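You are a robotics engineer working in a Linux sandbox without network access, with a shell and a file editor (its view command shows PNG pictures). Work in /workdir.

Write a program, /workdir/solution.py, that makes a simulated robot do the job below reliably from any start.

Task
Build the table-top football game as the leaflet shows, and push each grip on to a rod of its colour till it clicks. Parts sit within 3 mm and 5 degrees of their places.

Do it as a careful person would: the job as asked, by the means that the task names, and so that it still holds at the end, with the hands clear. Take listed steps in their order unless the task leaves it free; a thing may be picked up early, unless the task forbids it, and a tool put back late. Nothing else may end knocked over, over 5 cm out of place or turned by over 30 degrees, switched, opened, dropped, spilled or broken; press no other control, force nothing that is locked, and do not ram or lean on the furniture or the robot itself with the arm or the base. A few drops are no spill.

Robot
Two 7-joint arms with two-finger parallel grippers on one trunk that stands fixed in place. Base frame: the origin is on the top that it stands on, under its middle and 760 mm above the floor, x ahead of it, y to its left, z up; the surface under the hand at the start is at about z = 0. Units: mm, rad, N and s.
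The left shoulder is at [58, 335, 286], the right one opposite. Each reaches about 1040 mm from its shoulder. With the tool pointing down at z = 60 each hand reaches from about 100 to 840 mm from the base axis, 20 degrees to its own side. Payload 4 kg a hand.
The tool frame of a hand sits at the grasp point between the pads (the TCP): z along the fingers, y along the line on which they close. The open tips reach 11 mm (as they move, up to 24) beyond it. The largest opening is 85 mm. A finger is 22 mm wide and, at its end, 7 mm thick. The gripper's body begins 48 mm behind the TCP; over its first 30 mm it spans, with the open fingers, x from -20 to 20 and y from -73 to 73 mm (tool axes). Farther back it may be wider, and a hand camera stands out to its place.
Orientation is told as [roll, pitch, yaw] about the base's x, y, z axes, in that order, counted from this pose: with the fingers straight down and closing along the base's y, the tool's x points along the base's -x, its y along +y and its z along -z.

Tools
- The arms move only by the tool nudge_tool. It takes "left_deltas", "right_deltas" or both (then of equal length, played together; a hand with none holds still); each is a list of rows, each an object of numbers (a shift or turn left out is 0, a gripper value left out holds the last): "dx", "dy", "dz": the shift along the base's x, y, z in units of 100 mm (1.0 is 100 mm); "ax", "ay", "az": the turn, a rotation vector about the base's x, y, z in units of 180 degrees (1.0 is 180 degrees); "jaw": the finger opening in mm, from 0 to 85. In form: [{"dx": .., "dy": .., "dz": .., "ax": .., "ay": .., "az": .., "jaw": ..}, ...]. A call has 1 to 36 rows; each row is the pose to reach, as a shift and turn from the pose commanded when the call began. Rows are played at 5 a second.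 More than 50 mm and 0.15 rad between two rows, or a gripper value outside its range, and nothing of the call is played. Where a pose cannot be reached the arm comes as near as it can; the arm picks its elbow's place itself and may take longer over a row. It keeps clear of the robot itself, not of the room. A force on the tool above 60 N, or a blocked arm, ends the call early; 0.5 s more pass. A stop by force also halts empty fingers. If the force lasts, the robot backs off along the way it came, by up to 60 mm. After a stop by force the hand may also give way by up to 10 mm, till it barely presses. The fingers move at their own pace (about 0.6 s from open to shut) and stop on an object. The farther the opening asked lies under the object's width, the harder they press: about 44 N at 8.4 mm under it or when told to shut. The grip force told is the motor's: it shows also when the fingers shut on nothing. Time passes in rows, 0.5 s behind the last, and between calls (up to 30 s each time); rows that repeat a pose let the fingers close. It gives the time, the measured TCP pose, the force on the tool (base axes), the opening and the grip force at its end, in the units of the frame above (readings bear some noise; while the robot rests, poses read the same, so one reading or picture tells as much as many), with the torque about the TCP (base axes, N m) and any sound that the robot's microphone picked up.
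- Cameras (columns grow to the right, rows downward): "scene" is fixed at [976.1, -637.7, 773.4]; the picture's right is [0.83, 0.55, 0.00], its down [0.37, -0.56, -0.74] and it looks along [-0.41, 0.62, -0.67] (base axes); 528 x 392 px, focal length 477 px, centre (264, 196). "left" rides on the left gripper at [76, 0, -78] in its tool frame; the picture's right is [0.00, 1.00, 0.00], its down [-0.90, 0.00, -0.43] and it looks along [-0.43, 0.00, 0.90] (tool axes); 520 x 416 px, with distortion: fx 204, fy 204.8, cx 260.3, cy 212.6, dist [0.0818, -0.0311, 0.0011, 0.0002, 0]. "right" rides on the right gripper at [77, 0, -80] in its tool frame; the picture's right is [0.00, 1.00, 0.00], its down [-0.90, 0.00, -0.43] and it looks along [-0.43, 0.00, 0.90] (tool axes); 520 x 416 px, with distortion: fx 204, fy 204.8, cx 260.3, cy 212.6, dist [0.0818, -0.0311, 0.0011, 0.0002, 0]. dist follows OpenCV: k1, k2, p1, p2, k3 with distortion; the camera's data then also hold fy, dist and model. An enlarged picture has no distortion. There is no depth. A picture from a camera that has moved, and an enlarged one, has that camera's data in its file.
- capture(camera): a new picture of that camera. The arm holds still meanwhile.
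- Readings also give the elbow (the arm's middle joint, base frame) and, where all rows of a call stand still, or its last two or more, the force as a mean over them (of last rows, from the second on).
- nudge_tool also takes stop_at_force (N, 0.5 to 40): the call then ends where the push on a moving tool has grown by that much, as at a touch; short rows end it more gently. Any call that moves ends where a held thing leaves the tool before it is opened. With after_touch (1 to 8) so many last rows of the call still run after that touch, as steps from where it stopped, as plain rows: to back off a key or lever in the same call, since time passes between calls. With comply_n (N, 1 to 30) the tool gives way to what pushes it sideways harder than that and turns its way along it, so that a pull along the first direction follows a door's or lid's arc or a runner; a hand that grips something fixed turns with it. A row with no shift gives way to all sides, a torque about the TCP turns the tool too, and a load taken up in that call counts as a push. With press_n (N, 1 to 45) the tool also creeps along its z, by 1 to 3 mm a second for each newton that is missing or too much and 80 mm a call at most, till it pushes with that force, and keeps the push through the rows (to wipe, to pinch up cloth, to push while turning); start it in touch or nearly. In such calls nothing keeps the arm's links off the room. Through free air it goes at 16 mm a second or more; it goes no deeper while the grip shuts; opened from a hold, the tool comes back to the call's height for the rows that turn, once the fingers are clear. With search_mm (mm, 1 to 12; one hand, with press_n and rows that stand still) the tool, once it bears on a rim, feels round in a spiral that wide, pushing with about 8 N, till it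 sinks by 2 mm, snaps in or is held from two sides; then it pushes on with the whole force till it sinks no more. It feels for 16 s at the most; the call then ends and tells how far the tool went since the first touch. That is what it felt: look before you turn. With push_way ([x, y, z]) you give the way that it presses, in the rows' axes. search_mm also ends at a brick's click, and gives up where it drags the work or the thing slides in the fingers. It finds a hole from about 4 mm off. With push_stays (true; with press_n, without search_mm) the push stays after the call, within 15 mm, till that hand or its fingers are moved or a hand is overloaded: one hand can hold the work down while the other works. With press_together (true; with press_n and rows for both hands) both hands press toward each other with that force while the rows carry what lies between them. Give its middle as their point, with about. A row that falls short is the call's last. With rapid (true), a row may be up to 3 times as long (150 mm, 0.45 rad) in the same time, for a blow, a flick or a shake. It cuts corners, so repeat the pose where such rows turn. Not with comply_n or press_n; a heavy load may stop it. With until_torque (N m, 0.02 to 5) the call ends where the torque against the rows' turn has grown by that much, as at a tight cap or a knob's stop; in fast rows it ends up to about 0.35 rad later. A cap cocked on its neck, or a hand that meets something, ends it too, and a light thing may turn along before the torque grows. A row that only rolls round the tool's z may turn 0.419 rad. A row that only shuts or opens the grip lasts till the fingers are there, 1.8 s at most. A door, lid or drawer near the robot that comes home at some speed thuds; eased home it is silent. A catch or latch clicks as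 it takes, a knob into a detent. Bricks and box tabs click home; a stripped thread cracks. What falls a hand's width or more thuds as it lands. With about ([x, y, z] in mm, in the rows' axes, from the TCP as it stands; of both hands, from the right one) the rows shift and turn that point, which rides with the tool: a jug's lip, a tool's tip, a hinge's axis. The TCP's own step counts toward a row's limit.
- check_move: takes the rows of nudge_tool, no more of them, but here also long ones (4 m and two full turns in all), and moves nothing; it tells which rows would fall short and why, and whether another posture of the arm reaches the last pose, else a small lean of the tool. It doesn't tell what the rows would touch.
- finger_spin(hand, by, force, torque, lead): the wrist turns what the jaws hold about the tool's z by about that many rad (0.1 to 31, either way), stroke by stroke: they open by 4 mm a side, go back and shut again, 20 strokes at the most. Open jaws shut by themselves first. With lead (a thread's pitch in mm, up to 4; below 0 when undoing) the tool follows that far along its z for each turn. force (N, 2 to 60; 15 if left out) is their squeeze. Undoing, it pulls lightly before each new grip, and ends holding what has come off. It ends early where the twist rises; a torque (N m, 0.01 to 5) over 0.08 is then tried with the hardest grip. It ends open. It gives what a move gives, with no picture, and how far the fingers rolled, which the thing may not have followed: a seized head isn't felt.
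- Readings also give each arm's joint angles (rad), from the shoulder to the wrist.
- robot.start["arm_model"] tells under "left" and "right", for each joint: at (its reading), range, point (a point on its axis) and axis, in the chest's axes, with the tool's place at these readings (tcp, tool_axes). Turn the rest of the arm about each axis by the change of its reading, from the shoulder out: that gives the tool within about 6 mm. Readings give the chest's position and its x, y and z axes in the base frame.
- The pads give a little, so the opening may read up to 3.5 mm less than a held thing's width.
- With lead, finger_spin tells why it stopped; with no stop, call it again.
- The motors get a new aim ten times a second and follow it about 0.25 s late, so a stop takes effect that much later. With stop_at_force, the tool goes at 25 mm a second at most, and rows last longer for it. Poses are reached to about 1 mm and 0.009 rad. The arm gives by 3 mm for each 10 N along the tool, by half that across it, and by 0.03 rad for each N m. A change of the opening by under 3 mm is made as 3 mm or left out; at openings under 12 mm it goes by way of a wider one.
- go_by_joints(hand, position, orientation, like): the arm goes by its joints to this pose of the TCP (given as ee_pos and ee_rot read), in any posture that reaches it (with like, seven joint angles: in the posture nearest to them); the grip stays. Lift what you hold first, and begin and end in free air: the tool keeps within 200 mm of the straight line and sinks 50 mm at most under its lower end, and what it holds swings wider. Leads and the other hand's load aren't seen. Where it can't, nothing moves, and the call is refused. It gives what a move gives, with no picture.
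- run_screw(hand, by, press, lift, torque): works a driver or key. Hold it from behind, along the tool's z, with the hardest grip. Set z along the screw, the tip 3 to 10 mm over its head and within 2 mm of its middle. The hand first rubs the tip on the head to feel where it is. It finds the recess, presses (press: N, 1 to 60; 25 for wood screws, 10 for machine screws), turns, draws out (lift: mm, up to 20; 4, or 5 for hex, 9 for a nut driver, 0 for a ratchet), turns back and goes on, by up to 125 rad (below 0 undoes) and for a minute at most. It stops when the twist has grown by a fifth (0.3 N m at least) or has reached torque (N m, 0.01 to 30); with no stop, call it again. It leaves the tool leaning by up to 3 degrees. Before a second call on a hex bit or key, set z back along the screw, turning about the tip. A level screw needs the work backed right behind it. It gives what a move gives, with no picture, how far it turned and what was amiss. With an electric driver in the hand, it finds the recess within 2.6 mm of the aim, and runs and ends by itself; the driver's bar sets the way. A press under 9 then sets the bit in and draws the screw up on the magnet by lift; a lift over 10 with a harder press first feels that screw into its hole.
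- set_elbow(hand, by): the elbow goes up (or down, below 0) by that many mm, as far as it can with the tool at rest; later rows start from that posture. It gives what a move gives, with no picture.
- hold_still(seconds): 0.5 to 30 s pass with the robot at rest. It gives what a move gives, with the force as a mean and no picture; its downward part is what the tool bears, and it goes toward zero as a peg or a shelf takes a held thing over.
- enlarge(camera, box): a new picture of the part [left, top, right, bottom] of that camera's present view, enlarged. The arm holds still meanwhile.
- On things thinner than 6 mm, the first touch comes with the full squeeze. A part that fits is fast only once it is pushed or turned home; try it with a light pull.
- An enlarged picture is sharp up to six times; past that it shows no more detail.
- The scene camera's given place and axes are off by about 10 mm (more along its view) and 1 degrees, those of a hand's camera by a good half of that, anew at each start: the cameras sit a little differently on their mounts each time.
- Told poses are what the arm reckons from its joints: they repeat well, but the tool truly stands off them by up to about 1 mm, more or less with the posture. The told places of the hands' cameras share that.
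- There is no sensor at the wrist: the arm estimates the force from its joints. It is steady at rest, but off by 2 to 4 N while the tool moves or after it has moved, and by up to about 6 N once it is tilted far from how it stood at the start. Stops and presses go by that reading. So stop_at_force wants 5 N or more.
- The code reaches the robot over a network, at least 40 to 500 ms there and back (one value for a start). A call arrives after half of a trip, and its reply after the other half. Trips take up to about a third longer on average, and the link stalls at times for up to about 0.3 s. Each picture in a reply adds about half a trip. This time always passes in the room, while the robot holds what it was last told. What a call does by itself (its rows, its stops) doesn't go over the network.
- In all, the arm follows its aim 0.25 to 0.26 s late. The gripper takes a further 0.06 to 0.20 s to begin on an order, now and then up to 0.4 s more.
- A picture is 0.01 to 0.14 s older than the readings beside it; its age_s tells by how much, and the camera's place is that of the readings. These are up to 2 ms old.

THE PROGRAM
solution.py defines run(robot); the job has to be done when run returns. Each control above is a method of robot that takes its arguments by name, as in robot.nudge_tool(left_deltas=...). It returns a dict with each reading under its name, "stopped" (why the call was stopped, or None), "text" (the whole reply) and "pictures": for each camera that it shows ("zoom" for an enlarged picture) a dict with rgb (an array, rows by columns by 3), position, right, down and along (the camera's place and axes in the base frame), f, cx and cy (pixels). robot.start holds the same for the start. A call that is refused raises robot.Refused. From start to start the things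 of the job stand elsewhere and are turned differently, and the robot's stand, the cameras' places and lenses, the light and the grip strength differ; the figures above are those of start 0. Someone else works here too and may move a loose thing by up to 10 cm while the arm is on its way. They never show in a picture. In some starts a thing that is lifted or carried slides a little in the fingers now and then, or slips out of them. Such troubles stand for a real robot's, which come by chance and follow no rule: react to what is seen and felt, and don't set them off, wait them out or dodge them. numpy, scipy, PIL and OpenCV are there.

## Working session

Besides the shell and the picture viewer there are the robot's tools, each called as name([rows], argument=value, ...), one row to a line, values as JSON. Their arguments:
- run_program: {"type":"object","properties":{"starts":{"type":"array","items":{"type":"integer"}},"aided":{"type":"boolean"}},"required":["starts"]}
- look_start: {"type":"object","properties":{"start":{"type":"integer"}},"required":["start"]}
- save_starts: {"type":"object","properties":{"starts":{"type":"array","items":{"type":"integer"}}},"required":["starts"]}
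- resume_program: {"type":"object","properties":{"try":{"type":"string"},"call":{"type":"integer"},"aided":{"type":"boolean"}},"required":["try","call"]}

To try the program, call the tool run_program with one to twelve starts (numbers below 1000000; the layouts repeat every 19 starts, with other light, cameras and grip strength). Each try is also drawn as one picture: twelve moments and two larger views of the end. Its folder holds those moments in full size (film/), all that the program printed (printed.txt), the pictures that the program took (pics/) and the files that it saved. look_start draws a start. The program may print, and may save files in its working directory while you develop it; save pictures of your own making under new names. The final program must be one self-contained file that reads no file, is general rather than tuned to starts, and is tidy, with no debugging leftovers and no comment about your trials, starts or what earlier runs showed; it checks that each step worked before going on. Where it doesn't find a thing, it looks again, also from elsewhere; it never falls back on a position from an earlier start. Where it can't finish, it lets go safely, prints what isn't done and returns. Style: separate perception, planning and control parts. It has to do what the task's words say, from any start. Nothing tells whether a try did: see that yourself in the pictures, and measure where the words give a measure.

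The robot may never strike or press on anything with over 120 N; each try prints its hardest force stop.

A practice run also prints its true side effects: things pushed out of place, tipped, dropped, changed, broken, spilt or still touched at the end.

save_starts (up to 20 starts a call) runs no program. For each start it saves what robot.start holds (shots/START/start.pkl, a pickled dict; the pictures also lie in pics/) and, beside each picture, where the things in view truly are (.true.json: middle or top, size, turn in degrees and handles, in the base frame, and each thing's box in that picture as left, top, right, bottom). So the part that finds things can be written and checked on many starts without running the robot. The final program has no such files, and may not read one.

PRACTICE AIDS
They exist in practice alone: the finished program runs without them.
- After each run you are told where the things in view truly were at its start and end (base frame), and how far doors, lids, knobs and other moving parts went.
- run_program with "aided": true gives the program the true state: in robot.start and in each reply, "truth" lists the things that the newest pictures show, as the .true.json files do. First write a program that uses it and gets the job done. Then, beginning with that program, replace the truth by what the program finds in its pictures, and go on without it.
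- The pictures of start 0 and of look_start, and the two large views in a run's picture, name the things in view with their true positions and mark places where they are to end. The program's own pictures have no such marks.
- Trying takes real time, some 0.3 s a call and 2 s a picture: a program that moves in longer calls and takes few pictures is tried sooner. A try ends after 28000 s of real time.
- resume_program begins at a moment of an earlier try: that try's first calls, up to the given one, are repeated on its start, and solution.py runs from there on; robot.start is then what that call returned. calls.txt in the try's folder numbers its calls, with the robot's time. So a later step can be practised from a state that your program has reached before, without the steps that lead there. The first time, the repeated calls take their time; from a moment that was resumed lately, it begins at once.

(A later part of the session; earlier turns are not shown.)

```bash
cd /workdir && cat src/e_gfind* src/e_hstray*
```

```text
# ---- Finding things --------------------------------------------------------------------

def level_grid(xs, ys, z, cell):
    """Points of a level rectangle, as the pixels of a map."""
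    x, y = np.meshgrid(np.arange(xs[0], xs[1] + 0.1, cell), np.arange(ys[0], ys[1] + 0.1, cell))
    return np.dstack([x, y, np.full(x.shape, float(z))])


def spot_case(view):
    """Roughly where the case is, from its pitch's colours and lines; None if it is not in view."""
    table, green = level_grid(*WORKSPACE, FLOOR_Z, 6.0), view.mask("green")
    density = cv2.GaussianBlur(view.read(green, view.project(table)[0]), (0, 0), 10)
    middle = table[np.unravel_index(density.argmax(), density.shape)]
    span = 2 * int(5 * view.project(middle)[1]) + 5
    light = view.image.min(2)
    ridges = (light > 1.15 * cv2.blur(light, (span, span))) & (cv2.blur(green.astype(np.float32), (span, span)) > 0.35)
    layers = np.dstack([green, view.mask("red"), view.mask("blue"), ridges]).astype(np.float32)
    x, y, _ = level_grid((-140, 140), (-74, 74), 0, 2.0).transpose(2, 0, 1)
    area = (np.abs(x) > 107) & (np.abs(y) < 34)
    lines = (np.abs(x) < 2.5) | (np.abs(np.hypot(x, y) - 23.3) < 2.5)
    pattern = np.dstack([1.0 - 2 * area, 3 * area * (x < 0), 3 * area * (x > 0), 12 * (lines - lines.mean())]).astype(np.float32)
    window = level_grid((-240, 240), (-134, 134), FLOOR_Z, 2.0)

    def match(angle):
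        frame = shift(*middle[:2]) @ turn(Z, angle)
        ground = view.read(layers, view.project(apply(frame, window))[0])
        _, score, _, (column, row) = cv2.minMaxLoc(cv2.matchTemplate(ground, pattern, cv2.TM_CCORR))
        return score / area.size, angle, frame @ shift(2 * column - 100, 2 * row - 60)

    rough = max(map(match, np.arange(0, 360, 6.0)))[1]
    score, _, where = max(map(match, rough + np.arange(-4, 4.1, 1.0)))
    return where if score > 0.3 else None


class Plan:
    """Views laid flat, as maps of the table at any height."""

    CELL = 2.0

    def __init__(self, views, known=()):
        self.views, self.origin = views, np.array(WORKSPACE)[:, 0]
        self.size = tuple(int(span / self.CELL) for span in np.ptp(WORKSPACE, axis=1))
        self.known, self.cover = known, boxes_of(known)
        solids = [solid for thing in known for solid in outer_solids(thing)]
        self.shown = [~(view.hidden | view.cover(solids, 2)) for view in views]

    def map(self, colour, levels, unseen=0.0):
        """How surely an upright body that spans the levels has that colour, for each cell."""
        total, weight = np.float32(1e-3 * unseen), np.float32(1e-3)
        for view, shown in zip(self.views, self.shown):
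            layers = np.dstack([view.mask(colour) & shown, shown]).astype(np.float32)
            flat = np.min([self._flatten(view, layers, z) for z in levels], 0)
            total, weight = total + flat[..., 0], weight + flat[..., 1]
        return total / weight

    def _flatten(self, view, layers, z):
        cells = np.float32([(0, 0), (50, 0), (0, 50), (50, 50)]) + np.float32((view.on_level(view.centre, z)[0, :2] - self.origin) / self.CELL)
        pixels = view.project(np.c_[cells * self.CELL + self.origin, np.full(4, z)])[0]
        return cv2.warpPerspective(layers, cv2.getPerspectiveTransform(np.float32(pixels), cells), self.size)

    def at(self, ground, points):
        """The values of a map at points."""
        cells = np.clip(((points[..., :2] - self.origin) / self.CELL).round().astype(int), 0, np.array(self.size) - 1)
        return ground[cells[..., 1], cells[..., 0]]

    def blobs(self, ground):
        """The middle, the extent and the area of each patch of a map."""
        _, _, stats, middles = cv2.connectedComponentsWithStats((ground > 0.5).astype(np.uint8))
        return [(middle, box[:4], box[4] * self.CELL ** 2) for middle, box in zip(middles[1:] * self.CELL + self.origin, stats[1:])]

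    def footprints(self, ground, length, width, least=0.45):
        """The poses on the table of rectangles of that size that stand out in a map, best first."""
        inner = [int(side / self.CELL / 2 - 0.4) * 2 + 1 for side in (length, width)]
        outer = [inner[0] + 12, inner[1] + 8]
        share, found = np.prod(inner) / np.prod(outer), []
        solid = cv2.morphologyEx(ground, cv2.MORPH_OPEN, np.ones((inner[1] // 2 + 1,) * 2, np.uint8))
        for _, (left, top, wide, high), area in self.blobs(solid):
            if area < 0.3 * length * width or np.hypot(wide, high) < 0.45 * inner[0]:
                continue
            middle, span = (float(left + wide / 2), float(top + high / 2)), int(np.hypot(wide, high) + outer[0] / 2)
            for angle in np.arange(0, 180, np.clip(300 / length, 1.5, 6)):
                warp = cv2.getRotationMatrix2D(middle, angle, 1.0) + [[0, 0, span / 2 - middle[0]], [0, 0, span / 2 - middle[1]]]
                turned = cv2.warpAffine(ground, warp, (span, span))
                inside, both = (cv2.blur(turned, tuple(size), borderType=cv2.BORDER_CONSTANT) for size in (inner, outer))
                score = inside - (both - share * inside) / (1 - share)
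                if score.max() > least:
                    peaks = (score > least) & (score == cv2.dilate(score, np.ones(inner[::-1], np.uint8)))
                    for row, column in np.argwhere(peaks)[:12]:
                        spot = (cv2.invertAffineTransform(warp) @ [column, row, 1]) * self.CELL + self.origin
                        found.append((score[row, column], shift(*spot) @ turn(Z, angle)))
        best = []
        for _, where in sorted(found, key=lambda entry: -entry[0]):
            if all(np.any(np.abs(apply(inverse(other), where[:3, 3])[:2]) > (0.8 * length, 0.9 * width)) for other in best):
                best.append(where)
        return best

    def best_fit(self, kind, guesses, reaches):
        """The best fit from some guesses of one thing's pose, in the views that show it best."""
        def merit(pair):
            view, shown = pair
            pixels, scale = view.project(kind.hull.placed(guesses[0]).edge_points(10))
            steepness = unit(view.eye - guesses[0][:3, 3])[2]
            return view.read(shown, pixels).mean() ** 3 * np.sqrt(scale.min()) * steepness ** 2

        best = Fit(guesses[0], None, 0.0, 0.0)
        for view, _ in sorted(zip(self.views, self.shown), key=merit, reverse=True)[:3]:
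            for guess in guesses if best.support < 0.72 else ():
                found = fit([view], kind, guess, on_table(guess), self.cover, reaches)
                if found.seen > 0.4 and found.support > best.support:
                    best = found
        return best


def outer_solids(thing):
    """Convex solids that take in a thing and all that it hides."""
    if thing.kind is CASE:
        return [Box.spanning((-x, x), (-y, y), (0, z)).placed(thing.pose).corners() for x, y, z in ((150, 85, WALL_Z), (176, 36, FLOOR_Z))]
    return [box.corners() for box in thing.boxes()]


def leaflet_poses(plan):
    """The pose of the leaflet, from its bright sheet, as a list that is empty if it is not seen."""
    lean = LEAFLET.boxes[0].frame[:3, :3]
    rows = [(height, np.linspace(-195, 195, 9), 1.0) for height in (15, 100, 200, 280)]
    rows += [(height, np.array([-228, 228]), -0.5) for height in (15, 100, 200, 280)]
    rows += [(height, np.linspace(-195, 195, 9), -1.0) for height in (-18, 323)]
    maps = {height: cv2.blur(plan.map("lit white", [height * lean[2, 2]], unseen=0.4), (7, 7)) for height, _, _ in rows}

    def best(spots, angles):
        found = []
        for angle in angles:
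            frame = turn(Z, angle)[:3, :3] @ lean
            scores = sum(weight * plan.at(maps[height], spots[:, None] + corners([0], ys, [height]) @ frame.T).mean(1) for height, ys, weight in rows)
            found.append((scores.max(), angle, spots[scores.argmax()]))
        return max(found, key=lambda entry: entry[0])

    _, angle, spot = best(level_grid(*WORKSPACE, 0, 20.0).reshape(-1, 3), range(0, 360, 6))
    score, angle, spot = best(spot + level_grid((-30, 30), (-30, 30), 0, 3.0).reshape(-1, 3), angle + np.arange(-6, 7))
    if score < 1.8:
        return []
    rough = shift(*spot) @ turn(Z, angle)
    found = plan.best_fit(LEAFLET, [rough], (14, 7, 3, 2))
    return [found.pose if found.support > 0.5 and apart(found.pose, rough)[0] < 25 else rough]


def rod_guesses(plan, kind):
    """Poses of upright rods, from rows of men on a steel shaft."""
    men = [middle for middle, _, area in plan.blobs(plan.map(kind.colour, (kind.rest - 4, kind.rest + 13))) if 30 < area < 330]
    steel, guesses = plan.map("steel", [kind.rest], unseen=0.5), []
    for first, last in itertools.combinations(men, 2):
        middle = (first + last) / 2
        has_third = any(np.linalg.norm(man - middle) < 6 for man in men)
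        if abs(np.linalg.norm(last - first) - np.ptp(kind.men)) < 6 and has_third == (len(kind.men) == 3):
            ways = [shift(*middle, kind.rest) @ turn(Z, heading(way)) for way in (last - first, first - last)]
            shaft = corners(np.r_[-100:-68:4, 70:102:4], (-2, 0, 2), [0])
            if plan.at(steel, apply(ways[0], shaft)).reshape(-1, 3).max(1).mean() > 0.45:
                guesses.append(ways[:1])
    return guesses


def holder_poses(plan):
    """The pose of the rod holder, as a list that is empty if it is not seen; all four rods in it give it away."""
    rods = [thing.pose for thing in plan.known if thing.kind in RODS and thing.base is None]
    ground = ndimage.grey_closing(plan.map(HOLDER.colour, [3]), 11)
    if not rods:
        spots = [[spot, spot @ turn(Z, 90)] for spot in plan.footprints(ground, 174, 174)]
        fits = [plan.best_fit(HOLDER, ways, (16, 12, 6, 3, 1.5)) for ways in spots]
        return [found.pose for found in sorted(fits, key=lambda found: -found.support) if found.support > 0.45]
    spots = [levelled(rod, 0) @ shift(y=slot) for rod in rods for slot in HOLDER_SLOTS]
    floor = corners(np.arange(-70, 71.0, 5), np.arange(-85, 86.0, 5), [0])

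    def merit(spot):
        inside = sum(np.linalg.norm(apply(inverse(spot), rod[:3, 3])[:2]) < 75 for rod in rods)
        return inside + plan.at(ground, apply(spot, floor)).mean()

    return [max(spots, key=merit)]


def find(plan, kind, least):
    """The poses of the loose things of a kind that the plan's views bear out by at least so much, the surest first."""
    if kind in (LEAFLET, HOLDER):
        return leaflet_poses(plan) if kind is LEAFLET else holder_poses(plan)
    if kind in RODS:
        guesses = rod_guesses(plan, kind)
    else:
        if kind is GOAL:
            spots, ways = plan.footprints(plan.map("lit white", [2 * kind.rest]), 55, 34), (90, -90)
        else:
            spots = plan.footprints(plan.map(lit(kind.colour), [10, 13], unseen=0.3), *kind.size[:2], least=0.35 if kind in STRIPS else 0.5)
            ways = (0,)
        guesses = [[spot @ shift(z=kind.rest) @ turn(Z, way) for way in ways] for spot in spots]
    poses = []
    for found in sorted((plan.best_fit(kind, ways, (6, 3, 1.5, 0.8)) for ways in guesses), key=lambda found: -found.support):
        if found.support > least - 0.07 * (kind in RODS) and all(apart(found.pose, other)[0] > 12 for other in poses):
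            poses.append(found.pose @ turn(Z, 180 * (kind in RODS and long_end(plan.views, found.pose, plan.cover) < 0)))
    return poses


def take_stock(views, known, least):
    """The things of the kit that views show besides the known ones."""
    things = []
    for kind, count in STOCK.items():
        missing = count - sum(thing.kind is kind for thing in known)
        if missing:
            things += [Thing(kind, where) for where in find(Plan(views, known + things), kind, least)[:missing]]
    return things


# ---- Finding a part that has fallen, however it lies -------------------------------------


def patches(thing, colour):
    """Convex solids that take in what a known thing shows of a colour."""
    if thing.kind is CASE and colour in ("red", "blue"):
        return [apply(thing.pose @ turn(Z, 180 * (colour == "red")), corners((107, 140), (-34, 34), [FLOOR_Z]))]
    return [box.corners() for box in thing.boxes()] if thing.kind is LEAFLET or thing.kind.colour == colour else []


def carve(views, colour, known, points):
    """Those points that have a colour in nearly all views that show them, where no known thing accounts for it."""
    solids, cover = [solid for thing in known for solid in patches(thing, colour)], boxes_of(known)
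    layers = [view.mask(lit(colour)) & ~view.hidden & ~view.cover(solids, 2.5) for view in views]
    points = points[sum(view.sample(layer, points).astype(int) for view, layer in zip(views, layers)) >= 2]
    for box in cover:
        points = points[box.distance(points) > 2.5]
    shown = [view.shows(points, cover) for view in views]
    ayes = sum(seen & view.sample(layer, points) for view, layer, seen in zip(views, layers, shown))
    noes = sum(seen & ~view.sample(view.mask(colour), points) for view, seen in zip(views, shown))
    return points[ayes >= 2 + 3 * noes]


def stray_spots(views, kind, known, area):
    """Places in or near an area where something unknown has a kind's colour, the likeliest first."""
    low, high = area.min(0) - 100, area.max(0) + 100
    cloud = carve(views, kind.colour, known, lattice((*low, 5), (*high, 110), (4, 4, 6)))
    spots, reach = [], kind.size.max() / 2 + 10
    while len(cloud) > 8 and len(spots) < 3:
        tree = cKDTree(cloud)
        densest = cloud[tree.query_ball_point(cloud, 14, return_length=True).argmax()]
        members = tree.query_ball_point(densest, 2 * reach if kind in STRIPS else min(reach, 100))
        spots.append(cloud[members].mean(0))
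        cloud = np.delete(cloud, members, 0)
    return spots


def stray_guesses(kind, cloud):
    """Poses in which a thing fills a cloud of points well without sticking out of it, the best first."""
    random = np.random.default_rng(0)
    solids = [solid.points for solid in kind.solids if solid.colour == kind.colour]
    volumes = np.array([np.ptp(points, axis=0).prod() for points in solids])
    body = np.vstack([random.dirichlet(np.full(len(points), 1.5 / len(points)), int(64 * share)) @ points
                      for points, share in zip(solids, volumes / volumes.sum())])
    tree, sample = cKDTree(cloud), cloud[random.choice(len(cloud), 60)]

    def misfits(poses):
        outside = tree.query(spread(poses, body), distance_upper_bound=15)[0]
        unfilled = np.min([box.distance(spread(np.linalg.inv(poses), sample)) for box in kind.boxes], 0)
        return outside.clip(0, 15).mean(1) + 0.5 * unfilled.clip(0, 15).mean(1)

    rotations = Rotation.random(6000, random_state=0).as_matrix()
    poses = np.array([pose(rotation, cloud.mean(0) - rotation @ body.mean(0)) for rotation in rotations])
    poses = poses[np.argsort(misfits(poses))[:48]]
    for size in 0.8 ** np.arange(12):
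        steps = random.normal(size=(30, 6)) * size * np.r_[kind.size[0] / 15 + 3, 6, 6, 0.4, [12 / kind.size[0]] * 2]
        trials = poses[:, None] @ np.array([np.eye(4)] + [from_vector(step) for step in steps])
        poses = trials[np.arange(len(poses)), misfits(trials.reshape(-1, 4, 4)).reshape(len(poses), -1).argmin(1)]
    guesses = []
    for where in poses[np.argsort(misfits(poses))]:
        where = face_up(kind, where @ turn(Z, 180 * (where[:3, 0].sum() < 0)))
        if all(max(np.divide(apart(where, other), (6, 18))) > 1 for other in guesses):
            guesses.append(where)
    return guesses[:8]


def look_alikes(where):
    """The other poses of a goal that fill about the same space as one, and those in which it rests on a face there."""
    frame = shift(*where[:3, 3]) @ turn(Z, heading(where[:3, 1]) + 90)
    resting = [frame @ turn(Z, spin) @ turn(Y, tip) for spin in (0, 180) for tip in range(0, 360, 90) if abs(where[2, 1]) < 0.5]
    return resting + [where @ turn(axis, 180) for axis in (X, Y, Z)] + [where @ turn(Y, 90), where @ turn(Y, -90)]


def face_up(kind, where):
    """Of the poses in which a thing looks the same, the one in which it is most nearly upright."""
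    if kind in GRIPS:
        return where @ turn(X, np.degrees(np.arctan2(-where[2, 1], where[2, 2])))
    return where @ turn(X, 180) if kind in STRIPS and where[2, 2] < 0 else where


def long_end(views, where, cover):
    """Above 0 if the views show a rod's long end where the pose has it, below 0 if they show it at the other side."""
    votes = 0.0
    for view, end in itertools.product(views, (1, -1)):
        axis = apply(where, np.outer(end * np.arange(110, 122.0), X))
        band = axis[:, None] + np.arange(-10, 10.1, 0.5)[:, None] * unit(np.cross(where[:3, 0], view.eye - axis[0]))
        if view.shows(band[:, 8:33].reshape(-1, 3), cover).all():
            red, _, blue = np.log(view.read(view.image, view.project(band)[0]).mean(0) + 8).T
            cool = ndimage.uniform_filter1d(blue - red, 7)  # steel is cooler in colour than the wood on both sides of it
            ridge = np.max(cool[15:26] - np.maximum(cool[3:14], cool[27:38]))
            votes += end * np.clip((ridge - 0.12) / 0.1, -1, 1)
    return votes


def find_stray(views, kind, known, expected):
    """The best fit of a part that lies in any attitude near where it is expected; None if nothing is there."""
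    spot, reach = expected[:3, 3], 0.7 * kind.size.max() + 30
    cloud = carve(views, kind.colour, known, lattice((*(spot[:2] - reach), 3), (*(spot[:2] + reach), 150), np.full(3, 3.0)))
    if len(cloud) < 20:
        return None
    cover = boxes_of(known)

    def refined(guess, reaches):
        return fit(views, kind, guess, anywhere(guess), cover, reaches)

    def ranked(fits, guesses):
        return sorted(fits + [refined(guess, (6, 3, 1.5)) for guess in guesses], key=lambda found: -found.support)

    guesses = stray_guesses(kind, cloud)
    fits = ranked([], [expected] + guesses)
    if kind is GOAL:
        fits = ranked(fits, look_alikes(guesses[0]))
        fits = ranked(fits, look_alikes(fits[0].pose))
    guesses = [face_up(kind, found.pose) for found in fits[:3]]
    if kind in RODS:
        guesses = [guess @ turn(Z, 180 * (long_end(views, guess, cover) < 0)) for guess in guesses]
    return max((refined(guess, (3, 1.5, 0.8, 0.6)) for guess in guesses), key=lambda found: found.support)
```

```bash
cd /workdir && cat src/f_arm* src/g_grasps*
```

```text
# ======================================================================================
# Planning
# ======================================================================================

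class Arm:
    """The kinematics of one arm. All methods take many postures or poses at once."""

    MARGINS = np.array([0.2, 0.2, 0.2, 0.1, 0.25, 0.12, 0.2])  # kept to the joints' ends
    LEAST_BEND = {3: 0.45, 5: 0.25}  # elbow and wrist are not stretched further than this
    LENGTH = 790.0  # from the shoulder to the wrist, at the most
    SWIVELS = (-0.3, 0.3, -0.9, 0.9)  # readings of the third joint, the best first

    def __init__(self, model, start):
        chest = pose(np.array(start["chest axes"]).T, start["chest position"])
        self.known = np.array(model["at"])
        self.low, self.high = np.array(model["range"]).T + [self.MARGINS, -self.MARGINS]
        for joint, bend in self.LEAST_BEND.items():
            self.low[joint] = bend
        self.points = apply(chest, model["point"])
        self.axes = unit(np.array(model["axis"]) @ chest[:3, :3].T)
        self.tool = chest @ pose(np.array(model["tool_axes"]).T, model["tcp"])
        self.wrist = apply(inverse(self.tool), self.points[5])
        self.shoulder = self.points[1]

    def forward(self, postures):
        """The joints' points and axes, and the tool's pose."""
        rotation, offset = np.tile(np.eye(3), (len(postures), 1, 1)), 0.0
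        points, axes = [], []
        for point, axis, angles in zip(self.points, self.axes, (postures - self.known).T):
            points.append(rotation @ point + offset)
            axes.append(rotation @ axis)
            rotation = rotation @ Rotation.from_rotvec(np.outer(angles, axis)).as_matrix()
            offset = points[-1] - rotation @ point
        frames = np.tile(np.eye(4), (len(postures), 1, 1))
        frames[:, :3, :3], frames[:, :3, 3] = rotation, offset
        return np.stack(points, 1), np.stack(axes, 1), frames @ self.tool

    def solve(self, tools, swivels):
        """Postures with the elbow up that reach the poses, and which of them are fit for use."""
        wrists = tools[:, :3, :3] @ self.wrist + tools[:, :3, 3]
        postures = np.tile([0, 0.6, 0, 1.4, 0, 0, 0.0], (len(tools), 1))
        postures[:, 2] = swivels
        points, axes, _ = self.forward(postures)
        postures[:, 0] = self._angle(points[:, 5] - self.shoulder, wrists - self.shoulder, axes[:, 0])
        for _ in range(10):
            points, axes, _ = self.forward(postures)
            miss = wrists - points[:, 5]
            rates = np.cross(axes, points[:, 5:6] - points)[:, [0, 1, 3]]
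            normal = rates @ rates.transpose(0, 2, 1) + 50 * np.eye(3)
            step = np.linalg.solve(normal, rates @ miss[..., None])[..., 0]
            postures[:, [0, 1, 3]] += step / np.maximum(1, np.abs(step).max(1, keepdims=True) / 0.5)
        last_axis = tools[:, :3, :3] @ (self.tool[:3, :3].T @ self.axes[6])
        axes = self.forward(postures)[1]
        hinge = unit(np.cross(axes[:, 6], last_axis))
        postures[:, 4] = self._angle(axes[:, 5], hinge, axes[:, 4])
        postures[:, 5] = self._angle(axes[:, 6], last_axis, hinge)
        postures[:, 6] = self._angle(self.forward(postures)[2][:, :3, 0], tools[:, :3, 0], last_axis)
        return postures, (np.linalg.norm(miss, axis=1) < 1) & (self.slack(postures) > 0)

    def slack(self, postures):
        """How far the nearest joint is from the end of its working range."""
        return np.minimum(postures - self.low, self.high - postures).min(-1)

    def spheres(self, postures):
        """Centres and radii of spheres that cover the links up to the gripper."""
        points = self.forward(postures)[0]
        links = [(1, 3, 9, 50), (3, 5, 8, 44), (5, 6, 5, 40)]
        centres = np.concatenate([np.linspace(points[:, a], points[:, b], count, axis=1) for a, b, count, _ in links], 1)
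        return centres, np.concatenate([np.full(count, radius) for _, _, count, radius in links])

    @staticmethod
    def _angle(start, end, axis):
        """The turn about an axis that takes one direction to another."""
        start, end = (v - axis * (v * axis).sum(1, keepdims=True) for v in (start, end))
        return np.arctan2((np.cross(start, end) * axis).sum(1), (start * end).sum(1))


# ---- Grasps and seats ------------------------------------------------------------------

Grasp = namedtuple("Grasp", "tool width opening cost")  # the tool's pose in the thing's axes
LEANS = (0, -12, 12, -24, 24, -35, 35, -45, -55)  # about the fingers' closing line; above 0 lowers the camera
ROLLS = (0, -12, 12, -24, 24, -36, 36, -48, 48)  # about a rod
SPARES = (14, 9, 6)  # how much wider than a thing the fingers come to it, the safest first


def pinches(spot, facing, lowest, width, cost=0.0, leans=LEANS):
    """Grasps from above about a spot, with the camera facing that way and no fingertip below lowest."""
    grasps = []
    for lean in leans:
        sine, cosine = np.sin(np.radians(lean)), np.cos(np.radians(lean))
        inset = (spot[2] - lowest - FINGER_HALF * abs(sine)) / cosine
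        aside = np.sign(lean) * np.clip(6 - inset, 0, 6)  # a shallow hold is at the tip's lower corner
        tool = shift(*spot) @ turn(Z, facing + 180) @ turn(Y, -lean) @ TOOL_DOWN @ shift(-aside, 0, inset - tip_reach(width))
        grasps.append(Grasp(tool, width, width + SPARES[0], cost))
    return grasps


def goal_grasps():
    """By the sides behind the ribs, or else from front to back across the roof."""
    grasps, ribs = [], Box.spanning((-17, 3.5), (-40, 40), (-21, 22))
    for facing in (0, 180):
        for lean in LEANS[:7]:
            sides = (pinches((x, 0, 11), facing, -4, 55, leans=[lean]) for x in np.arange(9, 24.0))
            grasps += next((side for side in sides if ribs.distance(apply(side[0].tool, hand_spheres(57)[0])).min() > 0), [])
        grasps += pinches((0, 0, 17), facing + 90, 3.5, 33.8, cost=0.8)
    return grasps


def strip_grasps(kind):
    """Across the width, best so near an end that the camera sees its hole."""
    places = ((60, 0), (20, 0.3), (100, 0.5), (-50, 0.8)) if kind is RAIL else ((0, 0), (35, 0.3), (-35, 0.5))
    return [grasp for end, facing in ((1, 0), (-1, 180)) for x, cost in places for grasp in pinches((end * x, 0, 0), facing, -4, 16, cost)]


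def rod_grasps(kind):
    """By the chest of a man near the middle."""
    men = [x for x in kind.men if abs(x) < 30]
    return [grasp for x in men for facing in (0, 180) for grasp in pinches((x, 0, 4), facing, -9, 12, abs(x - 5) / 100)]


def grip_grasps():
    """Across the grip, with the camera on the side of its hole."""
    return [grasp for x, cost in ((3, 0), (11, 0.3), (-4, 0.3)) for grasp in pinches((x, 0, 0), 180, -6, 16, cost)]


def shifting_grasps(kind):
    """Grasps that serve to set a thing down elsewhere."""
    if kind not in GRIPS:
        return (ALL_ROUND if kind in RODS else GRASPS)[kind]
    across = [pinches((x, 0, 0), facing, -6, 16, abs(x) / 50) for x in (0, -14, 14) for facing in (0, 180)]
    return sum(across + [pinches((0, 0, 0), facing, -6, 2 * GRIP_HALF, 0.3) for facing in (90, -90)], [])


def tail_grasps():
    """On the short end of a rod that lies in the case."""
    grasps = [grasp for x, facing in itertools.product((2, -2), (180, 0))
              for grasp in pinches((ROD_TAIL + x, 0, 0), facing, -12, 6, (2 - x) / 10 + 0.1 * (facing == 0))]
    return [grasp._replace(tool=turn(X, roll) @ grasp.tool) for grasp in grasps for roll in ROLLS]


def all_round_grasps(kind):
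    """Grasps from all sides, for a thing in any attitude."""
    def about(frame, width, leans, depths, cost=0.0):
        """Across a frame's y axis, with the fingertips so far beyond its origin."""
        return [Grasp(frame @ turn(Y, lean) @ turn(Z, facing) @ TOOL_DOWN @ shift(z=depth - tip_reach(width)), width, width + SPARES[0],
                      cost + (max(depths) - depth) / 12) for lean in leans for facing in (0, 180) for depth in depths]

    if kind is GOAL:
        fans = [about(shift(-8, 0, z), 64, range(0, 360, 15), (8, 2), abs(z) / 30) for z in (-9, 0, 9)]
        fans += [about(shift(0, 19 * side, 12) @ turn(Z, 90), 33.8, np.arange(0, 121, 15) * side, (9,), 0.4) for side in (-1, 1)]
        fans += [about(shift(8, 19 * side, 0) @ turn(X, 90), 41, 90 + np.arange(-15, 121, 15) * side, (9,), 0.6) for side in (-1, 1)]
    elif kind in STRIPS:
        fans = [about(shift(x) @ turn(X, roll + half), width, (0, -20, 20), depths, abs(x) / 150) for half in (0, 180)
                for roll, width, depths in ((0, 16, (4, 0.5)), (90, 12, (4, -4))) for x in np.linspace(-0.4, 0.4, 7) * kind.size[0]]
    elif kind in RODS:
        places = list(np.convolve(kind.men, (0.5, 0.5), "valid")) + [ROD_TAIL + 4, -78, 78, ROD_TIP - 25, ROD_TIP - 4]
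        fans = [about(shift(x) @ turn(X, roll), 6, (0, -15, 15), (8, 4), abs(x) / 80) for x in places for roll in range(0, 360, 15)]
    else:
        fans = [about(shift(x) @ turn(X, roll), 16, range(-60, 61, 20), (5,), abs(x) / 40) for x in (0, -13, 13) for roll in range(0, 360, 30)]
        fans += [about(turn(Z, 90), 2 * GRIP_HALF, range(-45, 46, 15), (5,), 0.3)]
    return [grasp for grasp in sum(fans, [])
            if min(box.distance(apply(grasp.tool, hand_spheres(round(grasp.width + 3))[0])).min() for box in kind.boxes) > 0]


def rests(kind):
    """The attitudes in which a thing may be left on the table, in groups from the best to the worst."""
    def rolled(*rolls):
        return [turn(X, roll) for roll in rolls]

    def on_top(attitude):
        return moved(attitude, -min(apply(attitude, solid.points)[:, 2].min() for solid in kind.solids) * Z)

    if kind in STRIPS:  # one that is held by its broad faces is stood on an edge, so tilted that it tips on to one of them
        groups = [rolled(0, 180), rolled(45, -45, 135, -135), rolled(90, -90)]
    elif kind is GOAL:
        groups = [rolled(0), [turn(Y, 90), turn(Y, -90)], rolled(180, 90, -90)]
    else:
        groups = [rolled(94, -94), rolled(60, -60, 30, -30, 0)] if kind in RODS else [rolled(*range(0, 360, 15))]
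    return [[on_top(attitude) for attitude in group] for group in groups]


ALL_ROUND, RESTS = {kind: all_round_grasps(kind) for kind in PARTS}, {kind: rests(kind) for kind in PARTS}
GRASPS = {GOAL: goal_grasps(), **{kind: strip_grasps(kind) for kind in STRIPS},
          **{kind: rod_grasps(kind) for kind in RODS}, **{kind: grip_grasps() for kind in GRIPS}}
TAIL_GRASPS = tail_grasps()

Seat = namedtuple("Seat", "kind pose depth")  # in the case's axes; depth is how far the part goes down into it
SEATS = (
    Seat(GOAL, turn(Z, 180) @ shift(152.95, 0, FLOOR_Z + 20.5), WALL_Z - FLOOR_Z),
    Seat(GOAL, shift(152.95, 0, FLOOR_Z + 20.5), WALL_Z - FLOOR_Z),
    Seat(RED_DEFENCE, shift(-90, 0, ROD_Z) @ turn(Z, -90), 8),
    Seat(RED_ATTACK, shift(30, 0, ROD_Z) @ turn(Z, -90), 8),
    Seat(BLUE_ATTACK, shift(-30, 0, ROD_Z) @ turn(Z, 90), 8),
    Seat(BLUE_DEFENCE, shift(90, 0, ROD_Z) @ turn(Z, 90), 8),
    Seat(RAIL, shift(0, -PIN_Y, WALL_Z + 6), PIN_Z - WALL_Z),
    Seat(RAIL, shift(0, PIN_Y, WALL_Z + 6), PIN_Z - WALL_Z),
    Seat(BLUE_BAR, shift(PIN_X, 0, WALL_Z + 18) @ turn(Z, 90), PIN_Z - WALL_Z - 12),
    Seat(RED_BAR, shift(-PIN_X, 0, WALL_Z + 18) @ turn(Z, 90), PIN_Z - WALL_Z - 12),
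)
GRIP_ON_ROD = shift(ROD_TIP + GRIP_HALF - GRIP_DEPTH)
RUN_UP = GRIP_DEPTH + 9  # how far from its place on the rod a grip is lined up


def seat_of(kind):
    return next(seat for seat in SEATS if seat.kind is kind)


def is_seated(kind, local):
    """Whether a pose in the case's axes is that of a seat; a rod may have slid and rolled in its notches."""
    ends = corners((-0.5, 0.5), (-0.5, 0.5), [0]) * kind.size * (1, kind is GOAL, 0)
    limits = (15 if kind in RODS else 3, 3, 3)
    return any(np.all(np.abs(apply(inverse(place) @ local, ends) - ends) < limits) and (kind in RODS or local[2, 2] > 0.99)
               for seat in SEATS if seat.kind is kind for place in equal_poses(kind, seat.pose))


def equal_poses(kind, where):
    """The poses in which a thing of this kind looks and fits the same."""
    if kind in STRIPS:
        return [where, where @ turn(Z, 180)]
    return [where @ turn(X, roll) for roll in ROLLS] if kind in GRIPS else [where]
```

```bash
cd /workdir && cat src/h_planner*
```

```text
# ---- Postures and ways -----------------------------------------------------------------

Station = namedtuple("Station", "tool posture")
Load = namedtuple("Load", "thing held width origin")  # a thing in the fingers: its pose in the tool's axes, and where it lay
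STAND_OFF = shift(z=-95)  # from a grasp to the place from which the hand looks at it
RELEASE = 8.0  # how far the fingers open to let a thing go
TIGHT = -1.5  # the room at which the fingers have used up a thing's margin
AMPLE = 4.0  # the clearance with which a thing that is lifted is sure to pass another


def hover_height(kind):
    """How far above its seat a part is brought before it is set down."""
    return 60 if kind is GOAL else 70 if kind in RODS else 45


class Planner:
    """Finds postures, viewpoints and ways that the arms can reach and that touch nothing."""

    def __init__(self, start, table):
        self.arms = {side: Arm(start["arm_model"][side], start) for side in SIDES}
        self.stands = [Thing(STAND, shift(*arm.points[0, :2])) for arm in self.arms.values()]
        self.stands += [Thing(STAND, shift(z=z)) for z in (0, 350, 700)]
        self.table, self.random = table, np.random.default_rng(0)
        self.ceiling = 0.0  # while the table is not known, the hands stay above this height

    def reach(self, side, groups):
        """For groups of tool poses: a posture for each pose, and a cost that is infinite out of reach."""
        groups = np.asarray(groups)
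        arm, (count, size) = self.arms[side], groups.shape[:2]
        costs, postures = np.full(count, np.inf), np.zeros((count, size, 7))
        wrists = groups[..., :3, :3] @ arm.wrist + groups[..., :3, 3]
        near = (np.linalg.norm(wrists - arm.shoulder, axis=-1) < arm.LENGTH).all(1) & (groups[:, 0, 2, 2] < -0.34)
        for rank, swivel in enumerate(arm.SWIVELS if near.any() else ()):
            found, usable = (value.reshape(near.sum(), size, -1) for value in arm.solve(groups[near].reshape(-1, 4, 4), swivel))
            cost = 0.15 * rank + 3 * np.maximum(0.25 - arm.slack(found).min(1), 0)
            cost[~usable.all((1, 2)) | (np.ptp(found, axis=1).max(1) > 1.5)] = np.inf
            better = cost < costs[near]
            rows = np.flatnonzero(near)[better]
            costs[rows], postures[rows] = cost[better], found[better]
        lean = np.degrees(np.arccos(np.clip(-groups[:, 0, 2, 2], -1, 1)))
        return postures, costs + lean / 60 + (lean / 35) ** 2

    def station(self, side, tool):
        postures, costs = self.reach(side, [[tool]])
        if not np.isfinite(costs[0]):
            raise Trouble(f"the {side} hand cannot reach {tool[:3, 3].round()}")
        return Station(tool, postures[0, 0])

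    def gaps(self, side, tools, postures, opening, ignore=(), load=None, other=None):
        """For each pose, the least room that is left round the arm, the hand and its load."""
        tools, (centres, radii) = np.asarray(tools), hand_spheres(opening)
        things = self.table.besides(*ignore, load and load.thing)
        if load is not None:
            points = apply(load.held, np.vstack([box.edge_points(8) for box in load.thing.kind.boxes]))
            centres, radii = np.vstack([points, centres]), np.r_[np.zeros(len(points)), radii]
        hand, (links, link_radii) = spread(tools, centres), self.arms[side].spheres(postures)
        room = np.minimum(room_left(hand, radii, things + self.stands), 20 * room_left(links, link_radii + 2, things))
        room = np.minimum(room, (hand[..., 2] - radii).min(1) - self.ceiling - 1.2)
        return room if other is None else np.minimum(room, self.gaps_to_other(side, tools, postures, other))

    def gaps_to_other(self, side, tools, postures, other):
        """For each pose, the room that is left to the other arm at its station."""
        def body(arm, poses, bends):
            bulk, (links, radii) = np.vstack([hand_bulk(FULLY_OPEN), (0, 0, -20, 42)]), arm.spheres(bends)
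            return np.concatenate([links, spread(poses, bulk[:, :3])], 1), np.r_[radii, bulk[:, 3]]

        own, radii = body(self.arms[side], tools, postures)
        theirs, _ = body(self.arms[opposite(side)], other.tool[None], other.posture[None])
        return (np.linalg.norm(own[:, :, None] - theirs[0], axis=-1) - radii[:, None] - radii).min((1, 2)) - 8

    def swing(self, side, start, goal, other):
        """Hops of the joints that take an empty hand straight between two stations; None unless it has ample room."""
        postures = np.linspace(start.posture, goal.posture, 25)
        tools = self.arms[side].forward(postures)[2]
        if self.gaps(side, tools, postures, FULLY_OPEN, other=other).min() < 40:
            return None
        for stride in (24, 12, 8, 6, 4):  # the robot would bend a hop that strays far from its chord
            chords = np.column_stack([np.interp(range(25), range(0, 25, stride), column) for column in tools[::stride, :3, 3].T])
            if np.linalg.norm(tools[:, :3, 3] - chords, axis=1).max() < 50:
                break
        return list(map(Station, tools[stride:-1:stride], postures[stride:-1:stride])) + [goal]

    def route(self, side, start, goal, opening, load=None, other=None):
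        """Stations along a low way with ample room between two stations, or else the widest narrow one; None if there is none."""
        arm, ends = self.arms[side], np.array([start.tool[:3, 3], goal.tool[:3, 3]])
        first, narrow = arm.solve(start.tool[None], start.posture[2])[0][0], []
        for height, slant in itertools.product((0, 130, 170, 220, 280, 340, 400, 460), (0.0, 0.3)):
            shares = np.array([0, slant, 1 - slant, 1])
            marks = ends[0] + shares[:, None] * (ends[1] - ends[0])
            marks[1:3, 2] = np.maximum(marks[1:3, 2], height)
            effort = np.maximum(np.linalg.norm(np.diff(marks, axis=0), axis=1) / 14, np.diff(shares) * np.abs(goal.posture - first).max() / 0.06)
            steps = np.concatenate([leg + np.arange(n) / n for leg, n in enumerate(np.ceil(effort).astype(int)) if n] + [[3]])
            blend = first + np.interp(steps, range(4), shares)[:, None] * (goal.posture - first)
            tools = arm.forward(blend)[2]
            tools[:, :3, 3] = np.column_stack([np.interp(steps, range(4), column) for column in marks.T])
            tools[0], tools[-1] = start.tool, goal.tool
            postures = arm.solve(tools, blend[:, 2])[0]
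            misses = np.linalg.norm(arm.forward(postures)[2][:, :3, 3] - tools[:, :3, 3], axis=1)
            slack = arm.slack(postures)
            if misses.max() > 3 or slack.min() < min(slack[0], 0) - 0.08 or np.abs(np.diff(postures, axis=0)).max(initial=0) > 0.4:
                continue
            room = self.gaps(side, tools, postures, opening, load=load, other=other)
            wanted = room_wanted(tools, ends, room[[0, -1]])
            if np.all(room >= wanted - 3):
                return list(map(Station, tools, postures))
            if np.all(room >= np.minimum(wanted, 10) - 3):
                narrow.append(((wanted - room).max(), list(map(Station, tools, postures))))
        return min(narrow, key=lambda entry: entry[0])[1] if narrow else None

    def swing_within(self, side, start, goal, opening, other):
        """For an empty hand: stations to follow, hops across as much of the way as may be, and stations to end with; else None."""
        hops = self.swing(side, start, goal, other)
        if hops:
            return [], hops, []
        way = self.route(side, start, goal, opening, other=other)
        ends = [int(share * (len(way) - 1)) for share in (0, 0.1, 0.2, 0.35)] if way else []
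        for first, cut in sorted(itertools.product(ends, ends), key=sum):
            hops = self.swing(side, way[first], way[-1 - cut], other)
            if hops:
                return way[1:first + 1], hops, way[len(way) - cut:]
        return None

    def detour(self, side, start, goal, opening, load, other):
        """Short hops of the joints round all that is in the way, where trees of such hops from both ends meet; None if they do not."""
        arm, ends, random = self.arms[side], np.array([start.posture, goal.posture]), self.random
        tools = arm.forward(ends)[2]
        places, room = tools[:, :3, 3], self.gaps(side, tools, ends, opening, load=load, other=other)

        def grow(tree, aim):
            branch = min(tree, key=lambda branch: np.linalg.norm(branch[-1] - aim))
            for posture in np.linspace(branch[-1], aim, int(np.abs(aim - branch[-1]).max() / 0.25) + 2)[1:]:
                postures = np.linspace(branch[-1], posture, 10)
                poses = arm.forward(postures)[2]
                if np.any(self.gaps(side, poses, postures, opening, load=load, other=other) < room_wanted(poses, places, room) - 3):
                    break
                branch = branch + [posture]
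                tree.append(branch)
            return branch

        trees, aim = ([[start.posture]], [[goal.posture]]), goal.posture
        for attempt in range(400):
            meeting = grow(trees[attempt % 2], aim)[-1]
            if np.allclose(grow(trees[1 - attempt % 2], meeting)[-1], meeting):
                outward, homeward = (min(tree, key=lambda branch: np.linalg.norm(branch[-1] - meeting)) for tree in trees)
                postures = np.array(outward[:-1] + homeward[::-1])
                return list(map(Station, arm.forward(postures)[2], postures))[1:-1] + [goal]
            aim = np.clip(random.normal(ends[0] + random.random() * (ends[1] - ends[0]), 0.4), arm.low, arm.high)
        return None

    def clearance(self, thing, shifts):
        """How close a thing would come to the parts that it nears on a way out, given by its shifts from where it lies."""
        others = [other for other in self.table.besides(thing) if other.kind not in (CASE, HOLDER)]
        points = np.vstack([box.edge_points(5) for box in boxes_of(others)])
        points = points[thing.kind.hull.placed(thing.pose).distance(points) < np.linalg.norm(shifts, axis=1).max() + 5]
        distances = np.min([box.distance(points - shifts[:, None]) for box in thing.boxes()], 0)
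        return distances[distances < distances[0] - 1.5].min(initial=AMPLE)

    def is_covered(self, thing):
        """Whether a thing might catch on another if it were lifted straight up."""
        return self.clearance(thing, np.linspace(0 * Z, 100 * Z, 40)) < AMPLE

    def way_up(self, side, tool, posture, thing, width):
        """Tool poses that lift a thing from a grasp: straight up, or first out from under what covers it; None if it is caught."""
        lift, axis = hover_height(thing.kind) * Z, thing.pose[:3, 0]
        if not self.is_covered(thing):
            return [moved(tool, lift)]
        load, ways = Load(thing, inverse(tool) @ thing.pose, width, thing.pose), [(self.clearance(thing, np.linspace(0 * Z, 100 * Z, 40)), [])]
        headings = np.vstack([axis, -axis, np.pad(ring(1, 12), ((0, 0), (0, 1)))])
        for distance, rise, way in itertools.product((10, 20, 40, 70, 110), (2 * Z, 20 * Z), headings):
            shifts = np.linspace(rise, rise + distance * way, 12)
            tools = [moved(tool, offset) for offset in np.vstack([0 * Z, shifts, shifts[-1] + lift])]
            room = self.gaps(side, tools, np.tile(posture, (len(tools), 1)), round(width), load=load)
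            if room.min() > min(room[0], 0) - 0.8:
                clearance = self.clearance(thing, np.vstack([np.linspace(0 * Z, rise, 8), shifts, np.linspace(shifts[-1], shifts[-1] + 100 * Z, 40)]))
                ways.append((clearance, tools[1:-1]))
                if clearance == AMPLE:
                    break
        clearance, tools = max(ways, key=lambda way: way[0])
        return tools + [moved(([tool] + tools)[-1], lift)] if clearance > TIGHT else None

    def viewpoint(self, side, target, height, posture, aside=(0, 0), unlike=()):
        """A station from which the hand's camera sees a point from as nearly above as may be, or from so far aside.

        With other tool poses in unlike, it is one that sees the point quite otherwise than they do."""
        places = [(0, 0, 0)] + list(itertools.product((0.3, 0.55, 0.8, 1.1), range(0, 360, 45), (0.0, 0.5, 1.0)))
        cameras = np.array([shift(*target) @ turn(Z, way) @ shift(-slope * height, 0, height)
                            @ turn(Y, 180 - facing * np.degrees(np.arctan(slope))) for slope, way, facing in places])
        tools = (cameras[:, None] @ [turn(Z, spin) @ inverse(CAMERA_MOUNT) for spin in range(0, 360, 30)]).reshape(-1, 4, 4)

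        def sights(poses):
            return spread(np.linalg.inv(poses @ CAMERA_MOUNT), np.array([target]))[:, 0]

        across, down = (sights(tools)[:, :2] / sights(tools)[:, 2:]).T
        tools = tools[(np.abs(across) < 0.6) & (down > -0.5) & (down < 0.1)]
        postures, costs = self.reach(side, tools[:, None])
        astray = np.linalg.norm((tools @ CAMERA_MOUNT if np.any(aside) else tools)[:, :2, 3] - target[:2] - aside, axis=1)
        costs = 0.4 * costs + astray / (70 if np.any(aside) else 150) + 0.3 * np.abs(postures[:, 0] - posture).max(1)
        if len(unlike):
            turned = np.linalg.norm(tools[:, None, :3, :3] - np.array(unlike)[:, :3, :3], axis=(2, 3))
            shifted = np.linalg.norm(sights(tools)[:, None] - sights(np.array(unlike)), axis=2)
            costs -= (2 * turned + np.minimum(shifted, 250) / 70).min(1)
        else:
            costs += np.linalg.norm(sights(tools)[:, :2], axis=1) / 150
        for index in cheapest(costs):
            if self.gaps(side, tools[index][None], postures[index], FULLY_OPEN)[0] > 25:
                return Station(tools[index], postures[index, 0])
        raise Trouble(f"the {side} hand has no view of {np.round(target)}")

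    def sight_of_pitch(self, tool, opening, load):
        """How firmly the lines that a hand's camera would see from a pose fix the pose of the case."""
        camera, points = tool @ CAMERA_MOUNT, apply(self.table.case.pose, CASE.marks)
        boxes = hand_boxes(tool, opening) + boxes_of(self.table.besides(load and load.thing))
        boxes += Thing(load.thing.kind, tool @ load.held).boxes() if load else []
        local, normals = apply(inverse(camera), points), np.cross(Z, CASE.ways)
        shown = (np.abs(local[:, :2]) < local[:, 2:] * (1.1, 0.88)).all(1) & ~blocked(camera[:3, 3], points, boxes, 4)
        slopes = np.c_[normals[:, :2], np.cross(CASE.marks, normals)[:, 2] / 100] * unit(camera[:3, 3] - points)[:, 2:]
        return np.linalg.eigvalsh(slopes[shown].T @ slopes[shown])[0]

    def peek(self, side, tool, opening, load):
        """A station at or near a pose, turned like it, from which the camera sees the pitch well."""
        steps = (0, -40, 40, -80, 80, -130, 130)
        offsets = corners(steps, steps, (0, 45, 90)) @ self.table.case.pose[:3, :3].T
        tools = np.array([moved(tool, offset) for offset in offsets])
        postures, costs = self.reach(side, np.stack([tools, np.broadcast_to(tool, tools.shape)], 1))
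        for index in np.flatnonzero(np.isfinite(costs)):
            sight = self.sight_of_pitch(tools[index], opening, load)
            costs[index] += np.linalg.norm(offsets[index]) / 100 + 6 / (sight + 0.3)
        for index in cheapest(costs):
            if self.gaps(side, tools[index][None], postures[index, :1], opening, load=load)[0] > (15 if index else TIGHT):
                return Station(tools[index], postures[index, 0])
        raise Trouble(f"the {side} hand has no view of the pitch")

    def room_at(self, side, tools, postures, opening, ignore=()):
        """The least room that the hand has on straight ways from the first of the poses to each of the others."""
        room = self.gaps(side, tools[:1], postures[:1], opening, ignore)[0]
        if room < TIGHT:
            return room
        ways = list(itertools.product(range(1, len(tools)), (0.06, 0.15, 0.3, 0.6, 1.0)))
        path = [between(tools[0], tools[end], share) for end, share in ways]
        bends = np.array([postures[0] + (postures[end] - postures[0]) * share for end, share in ways])
        return min(room, self.gaps(side, path, bends, opening, ignore).min())

    def rest(self, side):
        """Where an idle hand waits."""
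        way = 70 if side == "left" else -70
        return self.station(side, shift(*self.arms[side].shoulder[:2], 380) @ turn(Z, way) @ shift(460) @ turn(Z, 180 - 1.3 * way) @ TOOL_DOWN)


def opposite(side):
    return SIDES[1 - SIDES.index(side)]


def cheapest(costs):
    return np.argsort(costs)[:np.isfinite(costs).sum()]


def room_wanted(tools, ends, room_at_ends):
    """The room that a way should leave at each of its poses: ample, but near its ends no more than there is."""
    gone = np.linalg.norm(tools[:, None, :3, 3] - ends, axis=2)
    return np.minimum((np.minimum(room_at_ends, 10) + 0.3 * np.maximum(gone - 15, 0)).min(1), 22)


def room_left(centres, radii, things):
    """For each row of spheres, how far the nearest one stays outside the margins of the things."""
    room, radii = np.full(centres.shape[:2], 60.0), np.broadcast_to(radii, centres.shape[:2])
    for thing in things:
        near = thing.kind.hull.placed(thing.pose).distance(centres) - radii < 40
        for box in thing.boxes() if near.any() else ():
            room[near] = np.minimum(room[near], box.distance(centres[near]) - radii[near] - thing.kind.margin)
    return room.min(1)
```

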